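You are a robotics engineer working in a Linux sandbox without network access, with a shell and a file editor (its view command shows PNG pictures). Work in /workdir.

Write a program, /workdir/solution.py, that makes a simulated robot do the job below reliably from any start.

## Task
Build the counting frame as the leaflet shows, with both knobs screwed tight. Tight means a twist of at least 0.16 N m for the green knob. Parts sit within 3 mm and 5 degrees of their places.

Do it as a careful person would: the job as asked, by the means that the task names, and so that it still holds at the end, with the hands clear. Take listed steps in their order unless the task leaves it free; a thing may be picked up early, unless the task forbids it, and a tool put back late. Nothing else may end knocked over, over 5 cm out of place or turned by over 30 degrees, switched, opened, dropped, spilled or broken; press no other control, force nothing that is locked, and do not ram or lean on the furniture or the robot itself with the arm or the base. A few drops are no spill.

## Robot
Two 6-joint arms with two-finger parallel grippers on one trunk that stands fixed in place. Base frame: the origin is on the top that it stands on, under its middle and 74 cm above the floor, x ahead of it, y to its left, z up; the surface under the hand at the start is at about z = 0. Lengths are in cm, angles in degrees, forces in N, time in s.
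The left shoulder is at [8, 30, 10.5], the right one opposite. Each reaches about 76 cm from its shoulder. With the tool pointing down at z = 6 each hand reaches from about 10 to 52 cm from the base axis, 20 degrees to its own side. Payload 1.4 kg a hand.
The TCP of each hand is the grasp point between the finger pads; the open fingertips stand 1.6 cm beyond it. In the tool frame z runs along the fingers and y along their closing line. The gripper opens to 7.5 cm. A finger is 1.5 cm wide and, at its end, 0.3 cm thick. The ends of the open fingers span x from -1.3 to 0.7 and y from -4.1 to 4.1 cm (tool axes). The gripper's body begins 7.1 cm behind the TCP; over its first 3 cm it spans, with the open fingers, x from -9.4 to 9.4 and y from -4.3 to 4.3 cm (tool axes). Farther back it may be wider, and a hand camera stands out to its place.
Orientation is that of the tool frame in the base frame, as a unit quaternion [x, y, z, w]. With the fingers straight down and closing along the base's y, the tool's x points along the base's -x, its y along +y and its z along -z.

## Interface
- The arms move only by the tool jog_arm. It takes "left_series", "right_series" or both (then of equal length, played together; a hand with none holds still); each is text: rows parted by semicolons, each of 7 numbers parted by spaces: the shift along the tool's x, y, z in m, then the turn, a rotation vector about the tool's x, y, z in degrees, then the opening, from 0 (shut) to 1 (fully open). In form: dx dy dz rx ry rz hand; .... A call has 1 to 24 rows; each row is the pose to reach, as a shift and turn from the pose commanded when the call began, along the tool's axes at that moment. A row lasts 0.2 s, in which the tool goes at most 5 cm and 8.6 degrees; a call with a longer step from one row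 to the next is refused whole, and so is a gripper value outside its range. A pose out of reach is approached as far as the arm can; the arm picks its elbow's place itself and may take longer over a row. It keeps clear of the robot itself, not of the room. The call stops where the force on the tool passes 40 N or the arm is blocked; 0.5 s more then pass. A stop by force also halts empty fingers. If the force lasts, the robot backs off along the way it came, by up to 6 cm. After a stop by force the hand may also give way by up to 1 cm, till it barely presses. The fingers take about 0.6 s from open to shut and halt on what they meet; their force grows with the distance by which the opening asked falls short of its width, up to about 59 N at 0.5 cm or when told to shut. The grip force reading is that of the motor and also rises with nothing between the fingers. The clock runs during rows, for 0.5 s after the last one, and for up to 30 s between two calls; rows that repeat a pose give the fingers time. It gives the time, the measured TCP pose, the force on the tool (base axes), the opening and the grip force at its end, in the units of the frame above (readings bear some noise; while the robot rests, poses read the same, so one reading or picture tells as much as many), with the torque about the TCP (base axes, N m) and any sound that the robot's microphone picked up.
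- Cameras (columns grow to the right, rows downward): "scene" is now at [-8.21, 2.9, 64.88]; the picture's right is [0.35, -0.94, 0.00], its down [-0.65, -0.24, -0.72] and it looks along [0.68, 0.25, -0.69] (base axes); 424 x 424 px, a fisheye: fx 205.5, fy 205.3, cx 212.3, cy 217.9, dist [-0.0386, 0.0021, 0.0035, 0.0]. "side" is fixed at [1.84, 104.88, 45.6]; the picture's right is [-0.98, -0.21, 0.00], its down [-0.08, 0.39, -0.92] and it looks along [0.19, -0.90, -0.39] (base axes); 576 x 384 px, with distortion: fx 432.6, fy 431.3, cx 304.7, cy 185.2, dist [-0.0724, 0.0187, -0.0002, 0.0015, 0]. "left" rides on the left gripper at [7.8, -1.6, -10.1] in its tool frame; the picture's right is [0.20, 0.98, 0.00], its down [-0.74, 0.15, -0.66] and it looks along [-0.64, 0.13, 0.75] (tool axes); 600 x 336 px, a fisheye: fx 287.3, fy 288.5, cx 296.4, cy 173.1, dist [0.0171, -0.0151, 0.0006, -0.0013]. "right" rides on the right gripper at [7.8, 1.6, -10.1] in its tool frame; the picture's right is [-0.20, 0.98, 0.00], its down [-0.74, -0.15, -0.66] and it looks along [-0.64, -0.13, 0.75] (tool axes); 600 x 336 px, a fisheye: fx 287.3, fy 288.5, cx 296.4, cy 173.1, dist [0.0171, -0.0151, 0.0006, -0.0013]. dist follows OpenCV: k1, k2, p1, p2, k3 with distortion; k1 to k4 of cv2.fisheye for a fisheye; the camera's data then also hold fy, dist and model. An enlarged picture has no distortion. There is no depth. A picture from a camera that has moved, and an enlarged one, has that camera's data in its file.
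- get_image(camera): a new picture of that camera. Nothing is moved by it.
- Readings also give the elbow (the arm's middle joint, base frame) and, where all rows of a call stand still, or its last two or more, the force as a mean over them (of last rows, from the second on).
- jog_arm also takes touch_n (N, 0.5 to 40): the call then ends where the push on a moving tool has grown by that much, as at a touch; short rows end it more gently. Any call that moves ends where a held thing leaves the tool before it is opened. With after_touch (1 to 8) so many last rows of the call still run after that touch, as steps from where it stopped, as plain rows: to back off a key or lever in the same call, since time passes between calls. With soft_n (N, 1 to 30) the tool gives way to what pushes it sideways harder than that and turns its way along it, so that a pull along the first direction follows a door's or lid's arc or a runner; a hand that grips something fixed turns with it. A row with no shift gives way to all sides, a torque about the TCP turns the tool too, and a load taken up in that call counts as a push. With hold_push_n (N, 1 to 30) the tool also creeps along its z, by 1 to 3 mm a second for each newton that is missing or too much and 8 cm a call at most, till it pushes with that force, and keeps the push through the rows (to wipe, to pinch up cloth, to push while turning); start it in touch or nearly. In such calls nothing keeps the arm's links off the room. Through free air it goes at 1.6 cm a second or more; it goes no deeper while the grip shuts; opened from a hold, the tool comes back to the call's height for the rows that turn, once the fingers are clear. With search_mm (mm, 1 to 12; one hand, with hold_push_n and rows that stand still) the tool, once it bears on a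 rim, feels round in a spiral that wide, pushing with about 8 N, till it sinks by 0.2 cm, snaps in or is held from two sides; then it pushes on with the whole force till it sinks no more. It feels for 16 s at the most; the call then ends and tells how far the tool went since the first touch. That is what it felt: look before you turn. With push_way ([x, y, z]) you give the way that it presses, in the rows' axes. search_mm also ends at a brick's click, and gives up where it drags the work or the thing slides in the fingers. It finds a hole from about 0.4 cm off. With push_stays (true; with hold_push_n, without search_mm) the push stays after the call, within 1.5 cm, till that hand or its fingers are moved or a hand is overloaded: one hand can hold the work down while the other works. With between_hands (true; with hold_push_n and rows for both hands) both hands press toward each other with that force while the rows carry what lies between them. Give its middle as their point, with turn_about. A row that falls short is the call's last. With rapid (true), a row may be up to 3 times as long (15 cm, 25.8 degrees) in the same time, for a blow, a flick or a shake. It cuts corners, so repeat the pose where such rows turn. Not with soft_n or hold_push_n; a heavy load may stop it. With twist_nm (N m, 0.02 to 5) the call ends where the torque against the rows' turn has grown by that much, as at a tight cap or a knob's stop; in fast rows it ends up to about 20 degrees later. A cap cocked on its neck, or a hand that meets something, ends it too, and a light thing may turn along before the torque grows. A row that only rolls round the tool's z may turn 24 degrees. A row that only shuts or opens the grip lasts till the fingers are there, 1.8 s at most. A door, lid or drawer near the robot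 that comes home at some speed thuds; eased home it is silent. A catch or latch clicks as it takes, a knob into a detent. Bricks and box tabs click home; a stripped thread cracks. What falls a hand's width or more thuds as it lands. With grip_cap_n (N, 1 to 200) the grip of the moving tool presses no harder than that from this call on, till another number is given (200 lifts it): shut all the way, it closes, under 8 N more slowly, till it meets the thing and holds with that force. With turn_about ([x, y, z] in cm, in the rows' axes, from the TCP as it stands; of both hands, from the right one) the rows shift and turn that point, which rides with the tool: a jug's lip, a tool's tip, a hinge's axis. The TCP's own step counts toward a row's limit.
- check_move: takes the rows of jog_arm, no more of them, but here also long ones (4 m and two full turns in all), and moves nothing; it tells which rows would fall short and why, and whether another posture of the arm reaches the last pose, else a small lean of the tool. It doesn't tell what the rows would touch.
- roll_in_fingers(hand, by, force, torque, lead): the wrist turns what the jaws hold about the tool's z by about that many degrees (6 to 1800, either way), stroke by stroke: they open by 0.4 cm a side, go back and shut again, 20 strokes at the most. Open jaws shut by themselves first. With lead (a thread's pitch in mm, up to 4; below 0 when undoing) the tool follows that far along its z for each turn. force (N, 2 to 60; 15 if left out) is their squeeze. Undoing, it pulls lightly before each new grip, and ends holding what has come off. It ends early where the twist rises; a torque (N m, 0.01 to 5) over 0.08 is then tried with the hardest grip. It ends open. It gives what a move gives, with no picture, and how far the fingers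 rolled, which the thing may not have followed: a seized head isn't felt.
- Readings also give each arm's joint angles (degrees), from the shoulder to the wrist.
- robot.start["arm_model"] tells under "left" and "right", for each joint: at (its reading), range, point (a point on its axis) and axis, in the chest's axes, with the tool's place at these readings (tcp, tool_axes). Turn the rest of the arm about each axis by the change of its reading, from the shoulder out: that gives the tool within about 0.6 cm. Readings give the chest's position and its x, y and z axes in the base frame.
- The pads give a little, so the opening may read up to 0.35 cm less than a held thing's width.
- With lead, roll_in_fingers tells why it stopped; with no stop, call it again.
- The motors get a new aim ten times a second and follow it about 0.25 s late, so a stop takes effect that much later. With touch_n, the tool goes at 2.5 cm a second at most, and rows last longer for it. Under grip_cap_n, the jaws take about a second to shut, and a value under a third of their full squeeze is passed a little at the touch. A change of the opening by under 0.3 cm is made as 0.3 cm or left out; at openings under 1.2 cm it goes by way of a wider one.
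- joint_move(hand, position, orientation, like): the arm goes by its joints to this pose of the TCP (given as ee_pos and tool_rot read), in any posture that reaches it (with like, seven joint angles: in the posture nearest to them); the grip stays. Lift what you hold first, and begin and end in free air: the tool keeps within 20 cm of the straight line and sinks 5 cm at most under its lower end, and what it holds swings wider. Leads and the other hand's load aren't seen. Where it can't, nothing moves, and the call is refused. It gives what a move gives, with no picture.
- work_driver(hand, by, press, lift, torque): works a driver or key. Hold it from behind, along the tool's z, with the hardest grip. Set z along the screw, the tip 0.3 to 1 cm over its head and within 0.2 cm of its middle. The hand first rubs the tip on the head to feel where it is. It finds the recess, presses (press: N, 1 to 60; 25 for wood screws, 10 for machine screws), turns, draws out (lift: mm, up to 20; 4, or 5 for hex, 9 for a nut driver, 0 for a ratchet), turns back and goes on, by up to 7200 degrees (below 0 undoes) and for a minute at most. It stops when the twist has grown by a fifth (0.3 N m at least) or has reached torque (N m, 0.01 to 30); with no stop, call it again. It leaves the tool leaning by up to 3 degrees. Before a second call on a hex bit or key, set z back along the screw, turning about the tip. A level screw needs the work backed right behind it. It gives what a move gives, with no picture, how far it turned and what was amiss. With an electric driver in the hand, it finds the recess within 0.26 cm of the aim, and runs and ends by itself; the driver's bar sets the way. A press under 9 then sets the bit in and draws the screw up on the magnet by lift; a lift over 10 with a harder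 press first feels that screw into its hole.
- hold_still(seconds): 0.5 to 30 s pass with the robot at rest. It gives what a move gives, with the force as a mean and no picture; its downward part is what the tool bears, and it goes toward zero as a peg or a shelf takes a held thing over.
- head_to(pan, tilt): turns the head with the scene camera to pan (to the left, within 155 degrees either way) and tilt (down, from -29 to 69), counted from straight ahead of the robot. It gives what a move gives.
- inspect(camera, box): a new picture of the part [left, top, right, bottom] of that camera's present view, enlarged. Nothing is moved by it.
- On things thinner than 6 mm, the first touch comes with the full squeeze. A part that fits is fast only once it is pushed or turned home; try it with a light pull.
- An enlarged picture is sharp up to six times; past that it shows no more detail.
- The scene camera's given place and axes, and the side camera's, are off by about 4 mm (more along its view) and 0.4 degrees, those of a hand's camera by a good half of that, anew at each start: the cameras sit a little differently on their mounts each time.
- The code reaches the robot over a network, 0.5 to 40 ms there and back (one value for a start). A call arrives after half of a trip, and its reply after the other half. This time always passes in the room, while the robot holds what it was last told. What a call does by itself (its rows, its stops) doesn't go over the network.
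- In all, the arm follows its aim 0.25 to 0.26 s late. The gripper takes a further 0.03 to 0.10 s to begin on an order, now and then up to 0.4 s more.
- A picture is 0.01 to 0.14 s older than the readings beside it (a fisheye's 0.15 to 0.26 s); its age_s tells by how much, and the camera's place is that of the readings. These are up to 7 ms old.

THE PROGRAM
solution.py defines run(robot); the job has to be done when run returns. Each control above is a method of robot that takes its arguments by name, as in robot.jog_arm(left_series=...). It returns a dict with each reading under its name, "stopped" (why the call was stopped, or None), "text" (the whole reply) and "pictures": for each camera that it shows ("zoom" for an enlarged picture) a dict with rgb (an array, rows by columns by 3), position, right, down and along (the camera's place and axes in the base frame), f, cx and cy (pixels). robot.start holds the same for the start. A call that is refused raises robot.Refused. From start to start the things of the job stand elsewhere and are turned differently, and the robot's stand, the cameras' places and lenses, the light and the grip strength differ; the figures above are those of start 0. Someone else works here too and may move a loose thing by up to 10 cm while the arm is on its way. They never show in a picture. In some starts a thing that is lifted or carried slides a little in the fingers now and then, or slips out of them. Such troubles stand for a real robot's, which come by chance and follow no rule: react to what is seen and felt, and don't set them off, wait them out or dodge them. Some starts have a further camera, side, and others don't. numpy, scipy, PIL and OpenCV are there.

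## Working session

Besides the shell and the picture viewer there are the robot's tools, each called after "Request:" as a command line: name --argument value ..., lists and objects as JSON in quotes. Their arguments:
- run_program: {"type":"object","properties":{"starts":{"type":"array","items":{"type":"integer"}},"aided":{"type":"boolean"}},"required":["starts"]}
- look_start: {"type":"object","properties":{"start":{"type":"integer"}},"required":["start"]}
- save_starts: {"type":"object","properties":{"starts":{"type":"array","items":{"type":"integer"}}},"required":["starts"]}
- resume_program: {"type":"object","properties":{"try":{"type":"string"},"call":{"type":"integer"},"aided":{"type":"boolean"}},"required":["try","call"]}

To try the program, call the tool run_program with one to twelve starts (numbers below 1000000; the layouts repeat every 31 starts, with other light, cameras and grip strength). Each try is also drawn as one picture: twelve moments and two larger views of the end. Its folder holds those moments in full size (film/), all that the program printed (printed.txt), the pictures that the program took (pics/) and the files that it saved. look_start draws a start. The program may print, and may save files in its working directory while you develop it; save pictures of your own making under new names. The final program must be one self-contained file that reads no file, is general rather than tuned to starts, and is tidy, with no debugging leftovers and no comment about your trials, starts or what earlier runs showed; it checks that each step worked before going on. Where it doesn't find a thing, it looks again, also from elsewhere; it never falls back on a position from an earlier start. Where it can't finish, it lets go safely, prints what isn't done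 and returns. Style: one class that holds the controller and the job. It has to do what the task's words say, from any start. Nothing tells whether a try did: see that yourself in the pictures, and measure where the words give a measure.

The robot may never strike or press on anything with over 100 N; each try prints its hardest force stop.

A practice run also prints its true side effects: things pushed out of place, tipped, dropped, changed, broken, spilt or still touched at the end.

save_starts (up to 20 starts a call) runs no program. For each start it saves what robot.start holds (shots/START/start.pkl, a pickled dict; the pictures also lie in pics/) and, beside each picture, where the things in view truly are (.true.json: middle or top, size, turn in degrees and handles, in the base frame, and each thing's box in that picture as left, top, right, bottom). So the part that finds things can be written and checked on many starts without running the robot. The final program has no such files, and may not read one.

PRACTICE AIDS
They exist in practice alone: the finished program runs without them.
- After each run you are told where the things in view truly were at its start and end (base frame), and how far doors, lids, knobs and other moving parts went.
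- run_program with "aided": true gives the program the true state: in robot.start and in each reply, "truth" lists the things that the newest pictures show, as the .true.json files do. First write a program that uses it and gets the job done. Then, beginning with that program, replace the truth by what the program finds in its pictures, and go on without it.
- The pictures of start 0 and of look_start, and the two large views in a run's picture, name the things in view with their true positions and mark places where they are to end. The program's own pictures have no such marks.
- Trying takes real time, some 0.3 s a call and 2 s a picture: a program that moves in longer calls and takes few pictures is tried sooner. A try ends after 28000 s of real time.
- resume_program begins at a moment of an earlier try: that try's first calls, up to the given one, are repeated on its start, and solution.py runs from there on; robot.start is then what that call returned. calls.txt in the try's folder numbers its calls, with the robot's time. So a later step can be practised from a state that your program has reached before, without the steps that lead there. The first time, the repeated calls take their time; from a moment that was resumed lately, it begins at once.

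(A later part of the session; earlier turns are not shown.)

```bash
                (-0.9, -0.8, 0.35), (-2.1, -0.8, 0.35), (0.2, -2.3, 0.6), (-1.5, -2.3, 0.6), (-3.1, -2.3, 0.6),
                (0, -4.2, 1.0), (-2.1, -4.2, 1.0), (-4.2, -4.2, 1.0), (-0.2, -6.3, 1.3), (-3, -6.3, 1.3),
                (-5.8, -6.3, 1.3), (-8.4, -6.9, 1.2))]
        if load is not None:
            kind, grip = load
            if kind == 'rod':
                balls += [(*carry(grip, [0, 0, z]), 0.5) for z in np.linspace(0.5, ROD_LENGTH - 0.5, 13)]
            elif kind == 'rail':
                balls += [(*carry(grip, [x, y, 0.85]), 0.9) for x in np.linspace(-11, 11, 15) for y in (-0.8, 0.8)]
            else:
                balls.append((*grip[:3, 3], 1.45))
        balls = np.array(balls)
        centres = carry(links[:, 5] @ arm['tool'], balls[:, :3])
        return np.hstack(limbs), np.dstack([centres, np.broadcast_to(balls[:, 3], centres.shape[:2])])

    def load(self, hand):
        thing = self.things.get(self.arms[hand]['held'])
        return thing and (thing['kind'], thing['pose'])

    def clearance(self, hand, angles, opening=None, load=None, ignore=(), alone=False):
        """For each posture, the least gap to the table, the things on it and the robot itself."""
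        def gap(first, second):
            distance = np.linalg.norm(first[:, :, None, :3] - second[:, None, :, :3], axis=3)
            return (distance - first[:, :, None, 3] - second[:, None, :, 3]).min((1, 2))

        limbs, tool = self.arm_balls(hand, angles, opening, load)
        balls = np.hstack([limbs[:, 3:], tool])
        bulk = np.hstack([limbs[:, 3:], tool[:, :16], tool[:, 16::3]])
        gaps = [gap(bulk, MAST[None]) - 1, gap(bulk[:, limbs.shape[1] - 3:], limbs[:, :9]) - 1]
        if 'table' not in ignore:
            gaps.append((balls[..., 2] - balls[..., 3]).min(1))
        other = HANDS[hand == 'left']
        other_limbs, other_tool = self.arm_balls(other, self.true_angles(other), load=self.load(other))
        gaps.append(gap(bulk, other_limbs[:, :2] if alone else np.hstack([other_limbs, other_tool[:, ::2]])) - 1.5)
        for name, frame, part in self.placed_solids():
            if name not in ignore and self.things[name]['parent'] not in HANDS:
                beyond = np.abs(carry(inverse(frame), balls[..., :3]) - part['middle']) - part['half']
                distance = np.linalg.norm(np.maximum(beyond, 0), axis=2) + np.minimum(beyond.max(2), 0)
                gaps.append((distance - balls[..., 3]).min(1))
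        return np.min(gaps, axis=0)

    def subdivide(self, hand, corners, step):
        """Postures along straight joint moves, so that no part of the hand goes much over a step between two."""
        path = []
        for first, second in zip(corners, corners[1:]):
            ends = self.tool_pose(hand, np.linspace(first, second, 5))
            shift = np.linalg.norm(np.diff(ends[:, :3, 3], axis=0), axis=1).sum()
            angle = np.linalg.norm(turn_vector(ends[1:, :3, :3] @ ends[:-1, :3, :3].transpose(0, 2, 1)), axis=1).sum()
            count = int(max(shift, angle / 2.2, np.abs(second - first).max() / 3) / step) + 1
            path.append(np.linspace(first, second, count + 1)[1:])
        return np.vstack(path)

    def route(self, hand, goal):
        """Corners of a clear way, in joint space, from here to a posture."""
        arm, load, start = self.arms[hand], self.load(hand), self.true_angles(hand)
        ends = np.array([start, goal])
        needs = np.minimum(self.clearance(hand, ends, load=load) - 0.15, 1.5)
        end_points = self.tool_pose(hand, ends)[:, :3, 3]

        def clear(first, second):
            for step in (5.0, 1.2):
                path = self.subdivide(hand, [first, second], step)
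                away = np.linalg.norm(self.tool_pose(hand, path)[:, None, :3, 3] - end_points, axis=2)
                need = np.minimum((needs + 0.15 * np.maximum(away - 1, 0)).min(1), 1.5)
                if np.any(self.clearance(hand, path, load=load) < need):
                    return False
            return True

        if clear(start, goal):
            return [start, goal]
        # Otherwise the hand rises at both ends, and further corners are drawn at random.
        nodes, lifts = [start, goal], (3, 6, 10, 14, 18)
        for end, frame in zip(ends, self.tool_pose(hand, ends)):
            raised = pose(frame[:3, 3] + np.outer(lifts, UP), frame[:3, :3])
            nodes += list(np.clip(self.solve(hand, raised, end)[0], arm['low'] + arm['bias'], arm['high'] + arm['bias']))
        nodes, known = np.array(nodes), {}
        for attempt in range(8):
            if attempt:
                part = self.random.random((25, 1))
                extra = start + part * (goal - start) + [0, -12, -12, -5, 0, 0]
                extra += self.random.normal(size=(25, 6)) * (8 + 3 * attempt) * [1, 1, 1, 1, 0.5, 0.7]
                nodes = np.vstack([nodes, np.clip(extra, arm['low'] + arm['bias'], arm['high'] + arm['bias'])])
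            usable = np.append([True, True], self.clearance(hand, nodes[2:], load=load) > max(needs.min(), 0.3))
            lengths = np.linalg.norm((nodes[:, None] - nodes) * [1, 1, 1, 0.7, 0.5, 0.3], axis=2) + 5
            lengths[~usable] = lengths[:, ~usable] = np.inf
            for _ in range(60):
                for (first, second), free in known.items():
                    if not free:
                        lengths[first, second] = lengths[second, first] = np.inf
                before = shortest_path(lengths, indices=1, return_predecessors=True)[1]
                if before[0] < 0:
                    break
                order = [0]
                while order[-1] != 1:
                    order.append(before[order[-1]])
                for leg in zip(order, order[1:]):
                    if leg not in known:
                        known[leg] = clear(*nodes[list(leg)])
                    if not known[leg]:
                        break
                else:
                    return list(nodes[order])
        raise Trouble(f'no clear way for the {hand} hand')

    def travel(self, hand, goal):
        """Takes the hand, clear of everything, to a tool pose or a posture."""
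        if np.ndim(goal) == 2:
            angles, margins = self.solve(hand, goal)
            if margins[0] < -2.5:
                raise Trouble(f'the {hand} hand cannot reach {goal[:3, 3].round(1)}')
            goal = angles[0]
        for _ in range(3):
            corners = self.route(hand, goal)
            step = 2.0 if self.arms[hand]['held'] else 2.8
            path = self.subdivide(hand, corners, step)
            last = path[-2] if len(path) > 1 else corners[0]
            if self.follow(hand, np.vstack([path[:-1], (path[-1] + last) / 2, path[-1]]), rest=2):
                return
        raise Trouble(f'the {hand} hand was stopped on its way')

E
cd /workdir; sed -i 's/^from scipy.spatial import ConvexHull/from scipy.sparse.csgraph import shortest_path\nfrom scipy.spatial import ConvexHull/; s/^TIP_Z = 1.6 .*/&\nMAST = np.array([(0, 0, 2, 5.5), (0, 0, 8, 4.5)] + [(-0.15 * z, 0, z, 3.0) for z in range(12, 50, 4)])    # as balls/' src/a_head.py
cat > build.sh <<'E'
#!/bin/bash
cd /workdir; cat src/[a-y]_*.py > core.py; python3 -c "import core"
E
chmod +x build.sh; ./build.sh
cat > harness.py <<'E'
"""development aids: logging, truth, overlays"""
import sys, time, pickle, json, os
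sys.path.insert(0,'/workdir')
from core import *
import core
np.set_printoptions(precision=2,suppress=True,linewidth=170)
class Link:
    def __init__(s,robot):
        s._r=robot; s.start=robot.start; s.Refused=robot.Refused; s.n=0; s.log=[]; s.truth=robot.start.get('truth'); s.t=0
    def __getattr__(s,name):
        def call(**k):
            r=getattr(s._r,name)(**k); s.n+=1
            if r.get('truth'): s.truth=r['truth']
            s.t=r.get('t',s.t)
            s.log.append((s.n,name,k,{a:b for a,b in r.items() if a not in('pictures',)}))
            if name in('jog_arm','joint_move','roll_in_fingers'):
                extra=[l for l in r['text'].split('\n') if not l.startswith(('left_','right_','chest','head','t:','truth')) and 'allow a turn' not in l and 'mean' not in l]
                if extra or r['stopped']: print(f'  [{s.n}] !!',r['stopped'],extra)
            return r
        return call
class Dev(FrameBuilder):
    shots=True
    def __init__(s,robot,resume=None):
        link=robot if isinstance(robot,Link) else Link(robot)
        if resume:
            d=pickle.load(open(resume,'rb')); link.n=d.pop('_n'); s.__dict__.update(d); s.robot=link
        else: super().__init__(link)
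    def checkpoint(s,tag):
        d={k:v for k,v in s.__dict__.items() if k!='robot'}; d['_n']=s.robot.n
        pickle.dump(d,open(f'ck_{s.robot.n}.pkl','wb')); print(f'== {tag}: call {s.robot.n} t={s.robot.t}')
    def save(s): pickle.dump(s.robot.log,open('log.pkl','wb'))
    def overlay(s,view,names=None):
        im=np.clip(view['rgb'][:,:,::-1],0,255).astype(np.uint8).copy()
        e=s.outline(view,names or [n for n in s.things if n in s.slots])
        for u in s.project(view,s.where(view['eye']+' eye'),e['points']): cv2.circle(im,tuple(int(x) for x in np.round(u*8)),6,(255,0,255),-1,cv2.LINE_AA,3)
        return im
    def track(s,view,names=None,**k):
        if getattr(s,'dump',False):
            pickle.dump({k:v for k,v in s.__dict__.items() if k!='robot'}|{'_n':s.robot.n,'_names':names,'_view':{k:(v.astype(np.uint8) if k=='rgb' else v) for k,v in view.items() if k in('rgb','eye','given','focal','centre','fisheye')}},open(f'tr_{s.robot.n:04d}.pkl','wb'))
        r=super().track(view,names,**k)
        if s.shots: cv2.imwrite(f'ov_{s.robot.n:04d}_{view["eye"]}.jpg',s.overlay(view,names),[1,88])
        return r
    def from_truth(s,tr,noise=0):
        cnt={}; rods=[]; beads=[]
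        for t in tr:
            n=t['name']; c=np.array(t['centre'],float); y=t['yaw']
            if 'base' in n: s.put('base','base',upright([c[0],c[1],0],y),[.1,.1,0,0,0,.5])
            elif 'rail' in n: s.put('rail','rail',upright([c[0],c[1],0],y),[.1,.1,0,0,0,.5])
            elif 'tray' in n: pass
            elif 'rod' in n: rods.append((c,y))
            else:
                k='knob' if 'knob' in n else n.split()[0]; cnt[k]=cnt.get(k,0)+1
                s.put(f'{k} {cnt[k]}',k,upright(c),[.1,.1,0,0,0,0])
                if k!='knob': beads.append((c,y))
        if beads: m=np.mean([c for c,y in beads],0); s.put('tray','tray',upright([m[0],m[1],0],beads[0][1]),[0]*6)
        m=np.mean([c for c,y in rods],0); s.put('holder','holder',upright([m[0],m[1],0],heading(rods[-1][0]-rods[0][0])),[0]*6)
        for i,(c,y) in enumerate(rods): s.put(f'rod {i+1}','rod',upright([c[0],c[1],.5]),[.3,.3,0,2,2,0])
    def true_of(s,name):
        w=s.where(name); kind=s.things[name]['kind']; key={'base':'base','rail':'rail','rod':'rod','knob':'knob'}.get(kind,kind)
        c=carry(w,{'base':[0,0,9.3],'rail':[0,0,.85],'rod':[0,0,8]}.get(kind,[0,0,0]))
        ts=[t for t in s.robot.truth or [] if key in t['name']]
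        if not ts: return None
        t=min(ts,key=lambda t:np.linalg.norm(c-t['centre']))
        return f"{name}: true {t['centre']} yaw {t['yaw']} tilt {t['tilt']} | est-true {c-t['centre']} lean {lean(w):.1f}"
E
cat > t9.py <<'E'
from harness import *
from mont import mont
import glob
class Fake:
    class Refused(Exception): pass
    def __init__(s,st): s.start=st
def loadpic(f):
    p=json.load(open(f[:-4]+'.json')); p['rgb']=cv2.imread(f)[:,:,::-1].copy(); return p
ims=[]
for st in (3,7,11):
    run=f'runs/006_start{st}'; s0=pickle.load(open(f'shots/{st}/start.pkl','rb')); log=pickle.load(open(run+'/log.pkl','rb'))
    b=Dev(Fake(s0)); b.shots=False; b.from_truth(pickle.load(open(run+'/start.pkl','rb'))['truth'])
    print({e:round(b.lenses[e]['tint'],3) for e in b.lenses})
    for h in HANDS:
        gi=[i for i,l in enumerate(log) if l[1]=='get_image' and l[2]['camera']==h]; fs=sorted(glob.glob(f'{run}/pics/*_{h}.png'))[1:]
        for k,(i,f) in enumerate(zip(gi,fs)):
            b.take_reading(log[i-1][3]); v=b.make_view(h,loadpic(f)); T0=b.where(h); t=time.time()
            sup=b.track(v); T1=b.where(h)
            if k%4==0 or k<2: print(st,h,k,T1[:3,3]-T0[:3,3],b.arms[h]['bias'],b.arms[h]['play'],'sup %.2f'%np.average([a for a,n in sup.values()],weights=[n for a,n in sup.values()]),b.doubt(h,'base',T1[:3,3]),round(time.time()-t,2))
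            if k in(0,13): ims.append(b.overlay(v))
mont(ims,3,600)
E
python3 t9.py
```

```text
{'scene': 0.024, 'left': -0.014, 'right': 0.013}
3 left 0 [ 0.35  0.38 -0.29] [-1.53 -1.08  1.43 -1.96  0.07  1.1 ] [-0.1  -0.07  0.09 -0.05  0.    0.03] sup 0.54 [0.29 0.17 0.18] 0.12
3 left 1 [-0.11 -0.57 -0.14] [ 0.12 -1.12  1.62 -1.94  1.11  2.8 ] [ 0.2   0.08  0.12 -0.17  0.1   0.31] sup 0.54 [0.25 0.15 0.18] 0.12
3 left 4 [ 0.11  0.13 -0.16] [-0.16 -1.36  1.82 -1.65  0.97  2.7 ] [ 0.01  0.07  0.03 -0.2   0.16 -0.32] sup 0.66 [0.13 0.1  0.14] 0.13
3 left 8 [-0.04 -0.01  0.06] [ 0.08 -1.5   1.86 -1.54  1.    2.83] [ 0.05 -0.21  0.09  0.05 -0.02 -0.27] sup 0.65 [0.1  0.08 0.13] 0.14
3 left 12 [-0.04 -0.06 -0.07] [ 0.12 -1.51  2.1  -1.73  0.97  2.85] [ 0.19 -0.02  0.04 -0.02  0.02  0.29] sup 0.64 [0.08 0.06 0.12] 0.14
3 left 16 [-0.    0.22 -0.06] [-0.04 -1.58  2.26 -1.77  1.09  2.75] [-0.45 -0.13  0.23  0.31  0.27 -0.24] sup 0.43 [0.08 0.07 0.12] 0.13
3 left 20 [-0.11 -0.01  0.03] [ 0.23 -1.49  1.99 -1.5   1.16  2.96] [ 0.28 -0.3   0.24  0.44  0.39 -0.06] sup 0.52 [0.06 0.05 0.11] 0.16
3 left 24 [ 0.12  0.16 -0.02] [ 0.26 -1.52  1.89 -1.37  1.21  3.04] [-0.45 -0.04  0.1   0.38  0.2  -0.02] sup 0.44 [0.07 0.06 0.1 ] 0.12
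3 right 0 [0.17 0.8  0.11] [ 0.79  0.36 -0.19 -0.86 -1.15 -0.57] [ 0.05  0.02 -0.01 -0.02 -0.03 -0.02] sup 0.55 [0.18 0.19 0.18] 0.16
3 right 1 [-0.02 -0.1   0.02] [ 0.46  0.34 -0.28 -0.56 -1.39 -1.26] [ 0.11  0.07 -0.04  0.03 -0.03 -0.28] sup 0.55 [0.14 0.15 0.18] 0.2
3 right 4 [-0.01  0.08  0.1 ] [ 0.24  0.5  -0.32 -0.46 -1.59 -1.52] [ 0.02  0.   -0.17  0.03 -0.09  0.19] sup 0.55 [0.08 0.08 0.17] 0.18
3 right 8 [-0.11 -0.04 -0.1 ] [ 0.34  0.5  -0.23 -0.52 -1.64 -1.5 ] [-0.23 -0.09  0.15 -0.06 -0.29 -0.11] sup 0.54 [0.06 0.07 0.16] 0.15
3 right 12 [-0.11 -0.   -0.07] [ 0.35  0.46 -0.29 -0.42 -1.7  -1.51] [ 0.02 -0.06  0.17 -0.05 -0.23  0.14] sup 0.54 [0.06 0.06 0.15] 0.17
{'scene': 0.004, 'left': -0.013, 'right': 0.013}
7 left 0 [-0.14 -0.28  0.02] [ 0.21 -3.13  1.55 -1.21 -1.24 -1.67] [ 0.01 -0.2   0.1  -0.03 -0.03 -0.05] sup 0.55 [0.25 0.15 0.17] 0.15
7 left 1 [ 0.23 -0.11 -0.47] [ 0.28 -2.17  1.54 -1.87 -1.31 -1.46] [-0.06  0.4   0.17 -0.29  0.    0.2 ] sup 0.51 [0.2  0.14 0.18] 0.15
7 left 4 [ 0.07  0.15 -0.3 ] [-0.21 -2.12  2.09 -2.43 -1.38 -1.62] [-0.07  0.24  0.08 -0.15  0.07 -0.3 ] sup 0.61 [0.09 0.1  0.14] 0.12
7 left 8 [-0.04 -0.08 -0.23] [-0.2  -2.15  2.39 -2.58 -1.55 -1.72] [ 0.12  0.17  0.3  -0.26 -0.1   0.16] sup 0.62 [0.08 0.07 0.13] 0.14
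7 left 12 [-0.16  0.04  0.12] [-0.27 -2.24  2.48 -2.53 -1.61 -1.87] [ 0.23 -0.22 -0.16  0.28  0.01 -0.3 ] sup 0.56 [0.07 0.06 0.12] 0.13
7 left 16 [-0.22  0.08  0.07] [-0.17 -2.21  2.53 -2.55 -1.55 -1.72] [ 0.35 -0.08  0.28  0.32  0.02  0.01] sup 0.51 [0.06 0.07 0.11] 0.16
7 left 20 [ 0.01  0.09 -0.01] [-0.   -2.14  2.32 -2.37 -1.45 -1.54] [-0.06 -0.15  0.31  0.2   0.1   0.14] sup 0.47 [0.06 0.07 0.11] 0.13
7 left 24 [-0.2   0.13 -0.05] [ 0.14 -2.04  2.24 -2.31 -1.37 -1.41] [ 0.38 -0.16  0.21  0.29  0.09 -0.04] sup 0.54 [0.05 0.07 0.1 ] 0.15
7 right 0 [-0.13  0.18 -0.02] [ 0.14 -0.2   0.21 -0.52 -0.1   2.1 ] [ 0.01 -0.01  0.01 -0.01 -0.    0.06] sup 0.46 [0.18 0.21 0.19] 0.14
7 right 1 [-0.06 -0.09  0.23] [ 0.14 -0.49  0.13 -0.57 -0.04  2.  ] [ 0.   -0.33 -0.07 -0.    0.04 -0.1 ] sup 0.47 [0.18 0.15 0.18] 0.14
7 right 4 [-0.04  0.04 -0.18] [ 0.84  0.08  0.07 -0.62  0.33  2.38] [ 0.13  0.23  0.14  0.02  0.12 -0.01] sup 0.49 [0.08 0.08 0.18] 0.18
7 right 8 [ 0.13 -0.    0.03] [ 0.75 -0.    0.1  -0.67  0.31  2.38] [-0.17 -0.13  0.04 -0.07  0.09 -0.02] sup 0.44 [0.08 0.08 0.17] 0.19
7 right 12 [ 0.02 -0.09  0.02] [ 0.67  0.01  0.12 -0.73  0.18  2.35] [-0.15 -0.03  0.12 -0.09 -0.09  0.12] sup 0.46 [0.07 0.07 0.16] 0.14
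{'scene': -0.025, 'left': -0.036, 'right': -0.019}
11 left 0 [ 0.25  0.18 -0.55] [-0.49 -0.24  1.4  -1.75  0.02 -1.16] [-0.03 -0.01  0.09 -0.05  0.   -0.03] sup 0.53 [0.23 0.15 0.17] 0.14
11 left 1 [-0.22 -0.43  0.09] [ 0.75 -0.45  1.27 -1.    0.55  0.13] [ 0.12  0.21 -0.1   0.08 -0.07  0.26] sup 0.52 [0.18 0.13 0.18] 0.15
11 left 4 [-0.14 -0.23 -0.17] [ 0.59 -0.5   1.36 -0.98  0.23  0.04] [ 0.1   0.07  0.36 -0.13 -0.31  0.48] sup 0.60 [0.13 0.1  0.15] 0.13
11 left 8 [-0.09 -0.14 -0.02] [ 0.13 -0.83  1.23 -0.52 -0.04 -0.18] [-0.3  -0.01  0.35 -0.12 -0.71  0.03] sup 0.46 [0.11 0.09 0.13] 0.09
11 left 12 [-0.04 -0.16 -0.33] [ 0.06 -0.64  1.37 -0.72 -0.03 -0.23] [ 0.15  0.2   0.33 -0.03 -0.26  0.18] sup 0.67 [0.1  0.06 0.11] 0.1
11 left 16 [-0.   -0.15 -0.01] [-0.27 -0.35  0.99 -0.25 -0.14 -0.52] [ 0.04  0.5  -0.09  0.95  0.7  -0.07] sup 0.55 [0.09 0.07 0.12] 0.09
11 left 20 [0.06 0.19 0.07] [-0.48 -0.22  0.97 -0.27 -0.2  -0.69] [-0.18  0.22 -0.08  0.75  0.3  -0.27] sup 0.42 [0.09 0.07 0.12] 0.13
11 right 0 [0.64 0.71 0.02] [ 1.64  0.38 -0.33 -1.84  3.07 -0.15] [ 0.1   0.02 -0.02 -0.05  0.09 -0.  ] sup 0.56 [0.2  0.18 0.19] 0.17
11 right 1 [-0.08  0.17 -0.15] [ 1.94  0.47 -0.25 -1.92  3.08  0.12] [ 0.03  0.13  0.04 -0.07 -0.02  0.05] sup 0.42 [0.1  0.11 0.19] 0.16
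11 right 4 [-0.03 -0.08  0.09] [ 1.93  0.22 -0.26 -1.82  3.09  0.04] [ 0.    0.06 -0.08 -0.08  0.09  0.33] sup 0.44 [0.1  0.09 0.17] 0.17
11 right 8 [-0.04 -0.04  0.03] [ 2.08  0.14 -0.08 -1.97  3.19  0.15] [ 0.08  0.06 -0.04 -0.02  0.12 -0.15] sup 0.56 [0.07 0.07 0.17] 0.19
11 right 12 [-0.04  0.1  -0.  ] [ 2.16  0.15 -0.04 -2.04  3.27  0.17] [ 0.22  0.13 -0.09 -0.06  0.05 -0.06] sup 0.54 [0.06 0.08 0.16] 0.17
```

```bash
cd /workdir; ls; cat build.sh; wc -l src/*; cat src/a_head.py src/b_state.py
```

```text
__pycache__
build.sh
core.py
dev.py
harness.py
kin.py
mont.py
pics
runs
shots
solution.py
src
start0
t1.py
t2.py
t3.py
t4.py
t5.py
t6.py
t7.py
t8.py
t9.py
vis0.py
#!/bin/bash
cd /workdir; cat src/[a-y]_*.py > core.py; python3 -c "import core"
  153 src/a_head.py
  161 src/b_state.py
  105 src/c_motion.py
  240 src/d_vision.py
  141 src/e_plan.py
  800 total
"""Builds the counting frame: three rods, nine beads, the top rail and two knobs.

One Kalman filter holds the poses of all parts together with the errors of the
arms and cameras. It is fed with the parts' outlines as the cameras see them,
and every grip and fit is steered by it.

Lengths are in cm, angles in degrees, and poses are 4 x 4 matrices.
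"""
import cv2
import numpy as np
from scipy.sparse.csgraph import shortest_path
from scipy.spatial import ConvexHull
from scipy.spatial.transform import Rotation

HANDS = ('left', 'right')
JOINTS = [0, 1, 3, 4, 5, 6]             # the entries of a joint reading that move
UP = np.array([0.0, 0.0, 1.0])
FULL_OPENING = 7.5
FRICTION_LAG = np.array([0.45, 0.35, 0.85, 0.9, 0.65, 0.85])    # by which a joint trails its command
JOINT_MARGIN = np.array([4, 4, 4, 3.5, 8, 4])
TIP_Z = 1.6                             # fingertips beyond the TCP
MAST = np.array([(0, 0, 2, 5.5), (0, 0, 8, 4.5)] + [(-0.15 * z, 0, z, 3.0) for z in range(12, 50, 4)])    # as balls

# The parts. The base's x runs from the "2" hole to the "4" hole, with the digits on its -y side.
PLATE_TOP = 2.4
HOLE_FLOOR = 0.6
POST_X = 9.8
POST_TOP = 15.5
STUD_TOP = 18.6
ROD_LENGTH = 16.0
HOLDER_PITCH = 4.5
HOLDER_FLOOR = 0.5
HOLDER_TOP = 2.5
TRAY_FLOOR = 0.5
BEAD_HEIGHT = 2.6
RAIL_HEIGHT = 1.7
KNOB_HEIGHT = 2.4
ROWS = (('red', 2, -5.0), ('yellow', 3, 0.0), ('blue', 4, 5.0))     # colour, beads, x of the hole


def unit(v):
    v = np.asarray(v, float)
    return v / (np.linalg.norm(v, axis=-1, keepdims=True) + 1e-12)


def turn(vector):
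    """The rotation matrix of a rotation vector."""
    return Rotation.from_rotvec(vector, degrees=True).as_matrix()


def turn_vector(matrix):
    return Rotation.from_matrix(matrix).as_rotvec(degrees=True)


def pose(position=(0, 0, 0), rotation=np.eye(3)):
    position, rotation = np.asarray(position, float), np.asarray(rotation, float)
    result = np.zeros(np.broadcast_shapes(position.shape[:-1], rotation.shape[:-2]) + (4, 4))
    result[..., :3, :3], result[..., :3, 3], result[..., 3, 3] = rotation, position, 1
    return result


def upright(position, yaw=0.0):
    return pose(position, turn(np.multiply.outer(yaw, UP)))


def inverse(frame):
    return np.linalg.inv(frame)


def carry(frame, points):
    """Points of a frame (or of each of several frames), given in its parent's."""
    points = np.asarray(points, float)
    origin = frame[..., :3, 3] if points.ndim == 1 else frame[..., None, :3, 3]
    return points @ np.swapaxes(frame[..., :3, :3], -1, -2) + origin


def heading(vector):
    return np.degrees(np.arctan2(vector[..., 1], vector[..., 0]))


def lean(frame):
    """The angle between a frame's z and the vertical."""
    return np.degrees(np.arccos(np.clip(frame[2, 2], -1, 1)))


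def twists(frame):
    """The twists, as columns, of unit shifts along and unit turns about a frame's axes."""
    axes = frame[:3, :3]
    rate = np.radians(axes)
    return np.block([[axes, np.cross(frame[:3, 3], rate.T).T], [np.zeros((3, 3)), rate]])


def tool_rotation(azimuth, tilt):
    """Fingers down, then tilted outward toward the azimuth; they close on a level line."""
    azimuth, tilt = np.broadcast_arrays(azimuth, tilt)
    angles = np.stack([azimuth, -tilt], -1)
    return Rotation.from_euler('ZY', angles, degrees=True).as_matrix() @ np.diag([-1.0, 1.0, -1.0])


def solid(points, paint=None):
    """A convex solid. One with a paint is tracked by its outline."""
    points = np.array(points, float)
    planes = np.unique(ConvexHull(points).equations.round(4), axis=0)
    low, high = points.min(0), points.max(0)
    return dict(points=points, planes=planes, paint=paint, middle=(low + high) / 2, half=(high - low) / 2)


def block(half_x, half_y, foot, top, paint=None):
    return solid([(x, y, z) for x in (-half_x, half_x) for y in (-half_y, half_y) for z in (foot, top)], paint)


def lathe(profile, paint=None, x=0.0, sides=24):
    """A turned solid from its (radius, z) profile."""
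    angles = np.linspace(0, 2 * np.pi, sides, endpoint=False)
    scale = 1 + (np.pi / sides) ** 2 / 3
    return solid([(x + scale * r * np.cos(a), scale * r * np.sin(a), z) for r, z in profile for a in angles], paint)


def finger(side):
    """A finger as two convex pieces, with its pad in the plane y = 0."""
    cuts = ((1.6, -0.65, 0.45, 0.0, 0.28), (-1.3, -2.9, 0.7, 0.04, 0.65),
            (-4.3, -5.2, 0.93, 0.1, 1.9), (-7.0, -7.3, 1.1, 0.15, 2.4))     # z, x range, y range
    rings = [[(x, side * y, z) for x in (x0, x1) for y in (y0, y1)] for z, x0, x1, y0, y1 in cuts]
    return [solid(rings[0] + rings[1], 'dark'), solid(rings[1] + rings[2] + rings[3], 'dark')]


def bead(paint):
    heights = 1.5 * np.sin(np.linspace(-1.048, 1.048, 11))
    return [lathe([(np.sqrt(1.5 ** 2 - z ** 2), z) for z in heights], paint)]


SHAPES = {
    'base': [block(11.8, 4.0, 0, PLATE_TOP, 'wood')]
    + [lathe([(0.9, PLATE_TOP), (0.9, POST_TOP)], 'wood', x) for x in (-POST_X, POST_X)]
    + [lathe([(0.3, POST_TOP), (0.3, STUD_TOP)], None, x) for x in (-POST_X, POST_X)],
    'rod': [lathe([(0.35, 0), (0.5, 0.15), (0.5, ROD_LENGTH - 0.15), (0.35, ROD_LENGTH)], 'wood')],
    'rail': [block(11.8, 1.6, 0, RAIL_HEIGHT, 'wood')],
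    'knob': [lathe([(0.95, -1.2), (1.25, -0.75), (1.39, -0.25), (1.39, 0.25), (1.15, 0.8), (0.7, 1.12), (0.3, 1.2)],
                   'green')],
    'red': bead('red'), 'yellow': bead('yellow'), 'blue': bead('blue'),
    'holder': [block(7.0, 3.3, 0, HOLDER_TOP)],
    'tray': [block(11.25, 11.25, 0, TRAY_FLOOR)],
    'leaflet': [block(21, 1, 0, 31)],
    'finger+': finger(1), 'finger-': finger(-1),
    'palm': [solid([(x, y, z) for x in (-9, 0) for y in (-4.5, 4.5) for z in (-10, -6.9)])],
    'eye': [],
}


class Trouble(Exception):
    """A step did not work."""


class FrameBuilder:
    """The controller and the job."""

    def __init__(self, robot):
        self.robot = robot
        self.random = np.random.default_rng(0)
        self.cov = np.zeros((0, 0))     # of all errors that the filter estimates
        self.slots = {}                 # where a thing's errors are in cov
        self.things = {}                # name: kind, parent, pose in the parent's frame
        self.arms = {}
        self.lenses = {}
        self.head = np.eye(4)           # the scene camera's pose as the robot gives it
        self.reading = robot.start
        for hand in HANDS:
            self.add_arm(hand)
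        self.take_reading(robot.start)
        for eye in ('scene',) + HANDS:
            self.add_camera(eye)

    # ---- The estimated state -------------------------------------------------------------

    def reserve(self, name, spread):
        if name not in self.slots:
            self.slots[name] = len(self.cov) + np.arange(6)
            self.cov = np.pad(self.cov, (0, 6))
        slot = self.slots[name]
        self.cov[slot, :] = self.cov[:, slot] = 0
        self.cov[slot, slot] = np.square(spread)

    def add_arm(self, hand):
        model = self.reading['arm_model'][hand]
        chest = np.array(self.reading['chest position'])
        axes, points = unit(np.array(model['axis'])[JOINTS]), np.array(model['point'])[JOINTS] + chest
        screws = np.zeros((6, 4, 4))
        screws[:, :3, :3] = np.cross(np.eye(3)[None], axes[:, None])
        screws[:, :3, 3] = np.cross(points, axes)
        tool = pose(np.array(model['tcp']) + chest, turn(turn_vector(np.array(model['tool_axes']).T)))
        limits = np.array(model['range'])[JOINTS]
        self.arms[hand] = dict(
            axes=axes, points=points, screws=screws, tool=tool, at=np.array(model['at'])[JOINTS],
            low=limits[:, 0] + JOINT_MARGIN, high=limits[:, 1] - JOINT_MARGIN,
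            bias=np.zeros(6), play=np.zeros(6), angles=np.array(model['at'])[JOINTS],
            command=self.read_pose(hand), lead=np.zeros(6), opening=FULL_OPENING, held=None)
        self.reserve((hand, 'bias'), [1.2, 1.2, 1.2, 1.8, 1.8, 1.8])
        self.reserve((hand, 'play'), [0.3] * 6)
        for kind in ('finger+', 'finger-', 'palm'):
            self.things[f'{hand} {kind}'] = dict(kind=kind, parent=hand, pose=np.eye(4))

    def add_camera(self, eye):
        view = self.make_view(eye, self.robot.start['pictures'][eye])
        self.lenses[eye] = {key: view[key] for key in ('focal', 'centre', 'fisheye', 'size', 'tint')}
        if eye == 'scene':
            self.head = view['given']
            self.put(eye + ' eye', 'eye', np.eye(4), [0.3, 0.3, 0.5, 0.35, 0.35, 0.35], 'head')
        else:
            mount = inverse(self.read_pose(eye)) @ view['given']
            self.put(eye + ' eye', 'eye', mount, [0.17, 0.17, 0.25, 0.2, 0.2, 0.2], eye)

    def put(self, name, kind, local, spread, parent=None):
        """Enters a thing anew, with the spread of its shift and turn in its own axes."""
        self.things[name] = dict(kind=kind, parent=parent, pose=local)
        self.reserve(name, spread)

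    def loosen(self, name, spread, frame=None):
        """Lets a thing have shifted and turned by about so much, in its own or another frame."""
        own = self.where(name)
        link = np.linalg.solve(twists(own), twists(own if frame is None else frame)) * spread
        self.cov[np.ix_(self.slots[name], self.slots[name])] += link @ link.T

    def where(self, name):
        """The estimated true pose of a thing or of a hand's TCP."""
        if name is None:
            return np.eye(4)
        if name == 'head':
            return self.head
        if name in HANDS:
            return self.tool_pose(name, self.true_angles(name))
        thing = self.things[name]
        return self.where(thing['parent']) @ thing['pose']

    def true_angles(self, hand):
        arm = self.arms[hand]
        return arm['angles'] + arm['bias'] + arm['play']

    def sway(self, name):
        """The twist that each of the filter's errors gives to a thing."""
        result = np.zeros((6, len(self.cov)))
        if name in HANDS:
            axes, points = self.joint_axes(name, self.chain(name, self.true_angles(name)))
            for part in ('bias', 'play'):
                result[:, self.slots[name, part]] = np.radians(np.hstack([np.cross(points, axes), axes]).T)
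        elif name in self.things:
            result = self.sway(self.things[name]['parent'])
            if name in self.slots:
                result[:, self.slots[name]] = twists(self.where(name))
        return result

    def correct(self, errors):
        for name, slot in self.slots.items():
            step = errors[slot]
            if name in self.things:
                self.things[name]['pose'] = self.things[name]['pose'] @ pose(step[:3], turn(step[3:]))
            elif name[0] in HANDS:
                self.arms[name[0]][name[1]] = self.arms[name[0]][name[1]] + step

    def doubt(self, name, other, point):
        """The spread, along x, y and z, of one thing's place against another's at a point."""
        sway = self.sway(name) - self.sway(other)
        shift = sway[:3] + np.cross(sway[3:].T, point).T
        return np.sqrt(np.abs(np.diag(shift @ self.cov @ shift.T)))

    def named(self, *kinds):
        return [name for name, thing in self.things.items() if thing['kind'] in kinds]

    # ---- Kinematics ----------------------------------------------------------------------

    def chain(self, hand, angles):
        """How each link has moved from its pose in the arm's model."""
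        arm = self.arms[hand]
        change = np.radians(angles - arm['at'])[..., None, None]
        links = np.eye(4) + np.sin(change) * arm['screws'] + (1 - np.cos(change)) * (arm['screws'] @ arm['screws'])
        for i in range(1, 6):
            links[..., i, :, :] = links[..., i - 1, :, :] @ links[..., i, :, :]
        return links

    def joint_axes(self, hand, links):
        arm = self.arms[hand]
        rotations = links[..., :3, :3]
        return ((rotations @ arm['axes'][..., None])[..., 0],
                (rotations @ arm['points'][..., None])[..., 0] + links[..., :3, 3])

    def tool_pose(self, hand, angles):
        return self.chain(hand, angles)[..., 5, :, :] @ self.arms[hand]['tool']

    def solve(self, hand, poses, seed=None):
        """Joint angles for tool poses, and their distance from the joints' limits (below 0: out of reach)."""
        arm = self.arms[hand]
        poses = np.reshape(poses, (-1, 4, 4))
        if seed is None:
            bearing = heading(poses[:, :3, 3] - arm['points'][0])
            roll = (heading(poses[:, :3, 1]) - 90 - bearing + 180) % 360 - 180
            seed = np.tile([0.0, 10, 90, 60, 90, 0], (len(poses), 1))
            seed[:, 0], seed[:, 5] = bearing * arm['axes'][0, 2], roll * arm['axes'][5, 2]
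        angles = np.array(np.broadcast_to(seed, (len(poses), 6)), float)
        weights = np.array([1, 1, 1, 20, 20, 20.0])
        for _ in range(30):
            links = self.chain(hand, angles)
            now = links[:, 5] @ arm['tool']
            axes, points = self.joint_axes(hand, links)
            error = weights * np.hstack([poses[:, :3, 3] - now[:, :3, 3], np.radians(
                turn_vector(poses[:, :3, :3] @ now[:, :3, :3].transpose(0, 2, 1)))])
            if np.abs(error).max() < 1e-3:
                break
            rates = weights * np.concatenate([np.cross(axes, now[:, None, :3, 3] - points), axes], 2)
            step = np.degrees(np.linalg.solve(rates @ rates.transpose(0, 2, 1) + 0.5 * np.eye(6),
                                              rates @ error[..., None])[..., 0])
            angles += step * np.minimum(1, 25 / (np.abs(step).max(1, keepdims=True) + 1e-9))
        motors = angles - arm['bias']
        margin = np.minimum(motors - arm['low'], arm['high'] - motors).min(1)
        return angles, np.where(np.abs(error).max(1) < 0.02, margin, -99.0)
```

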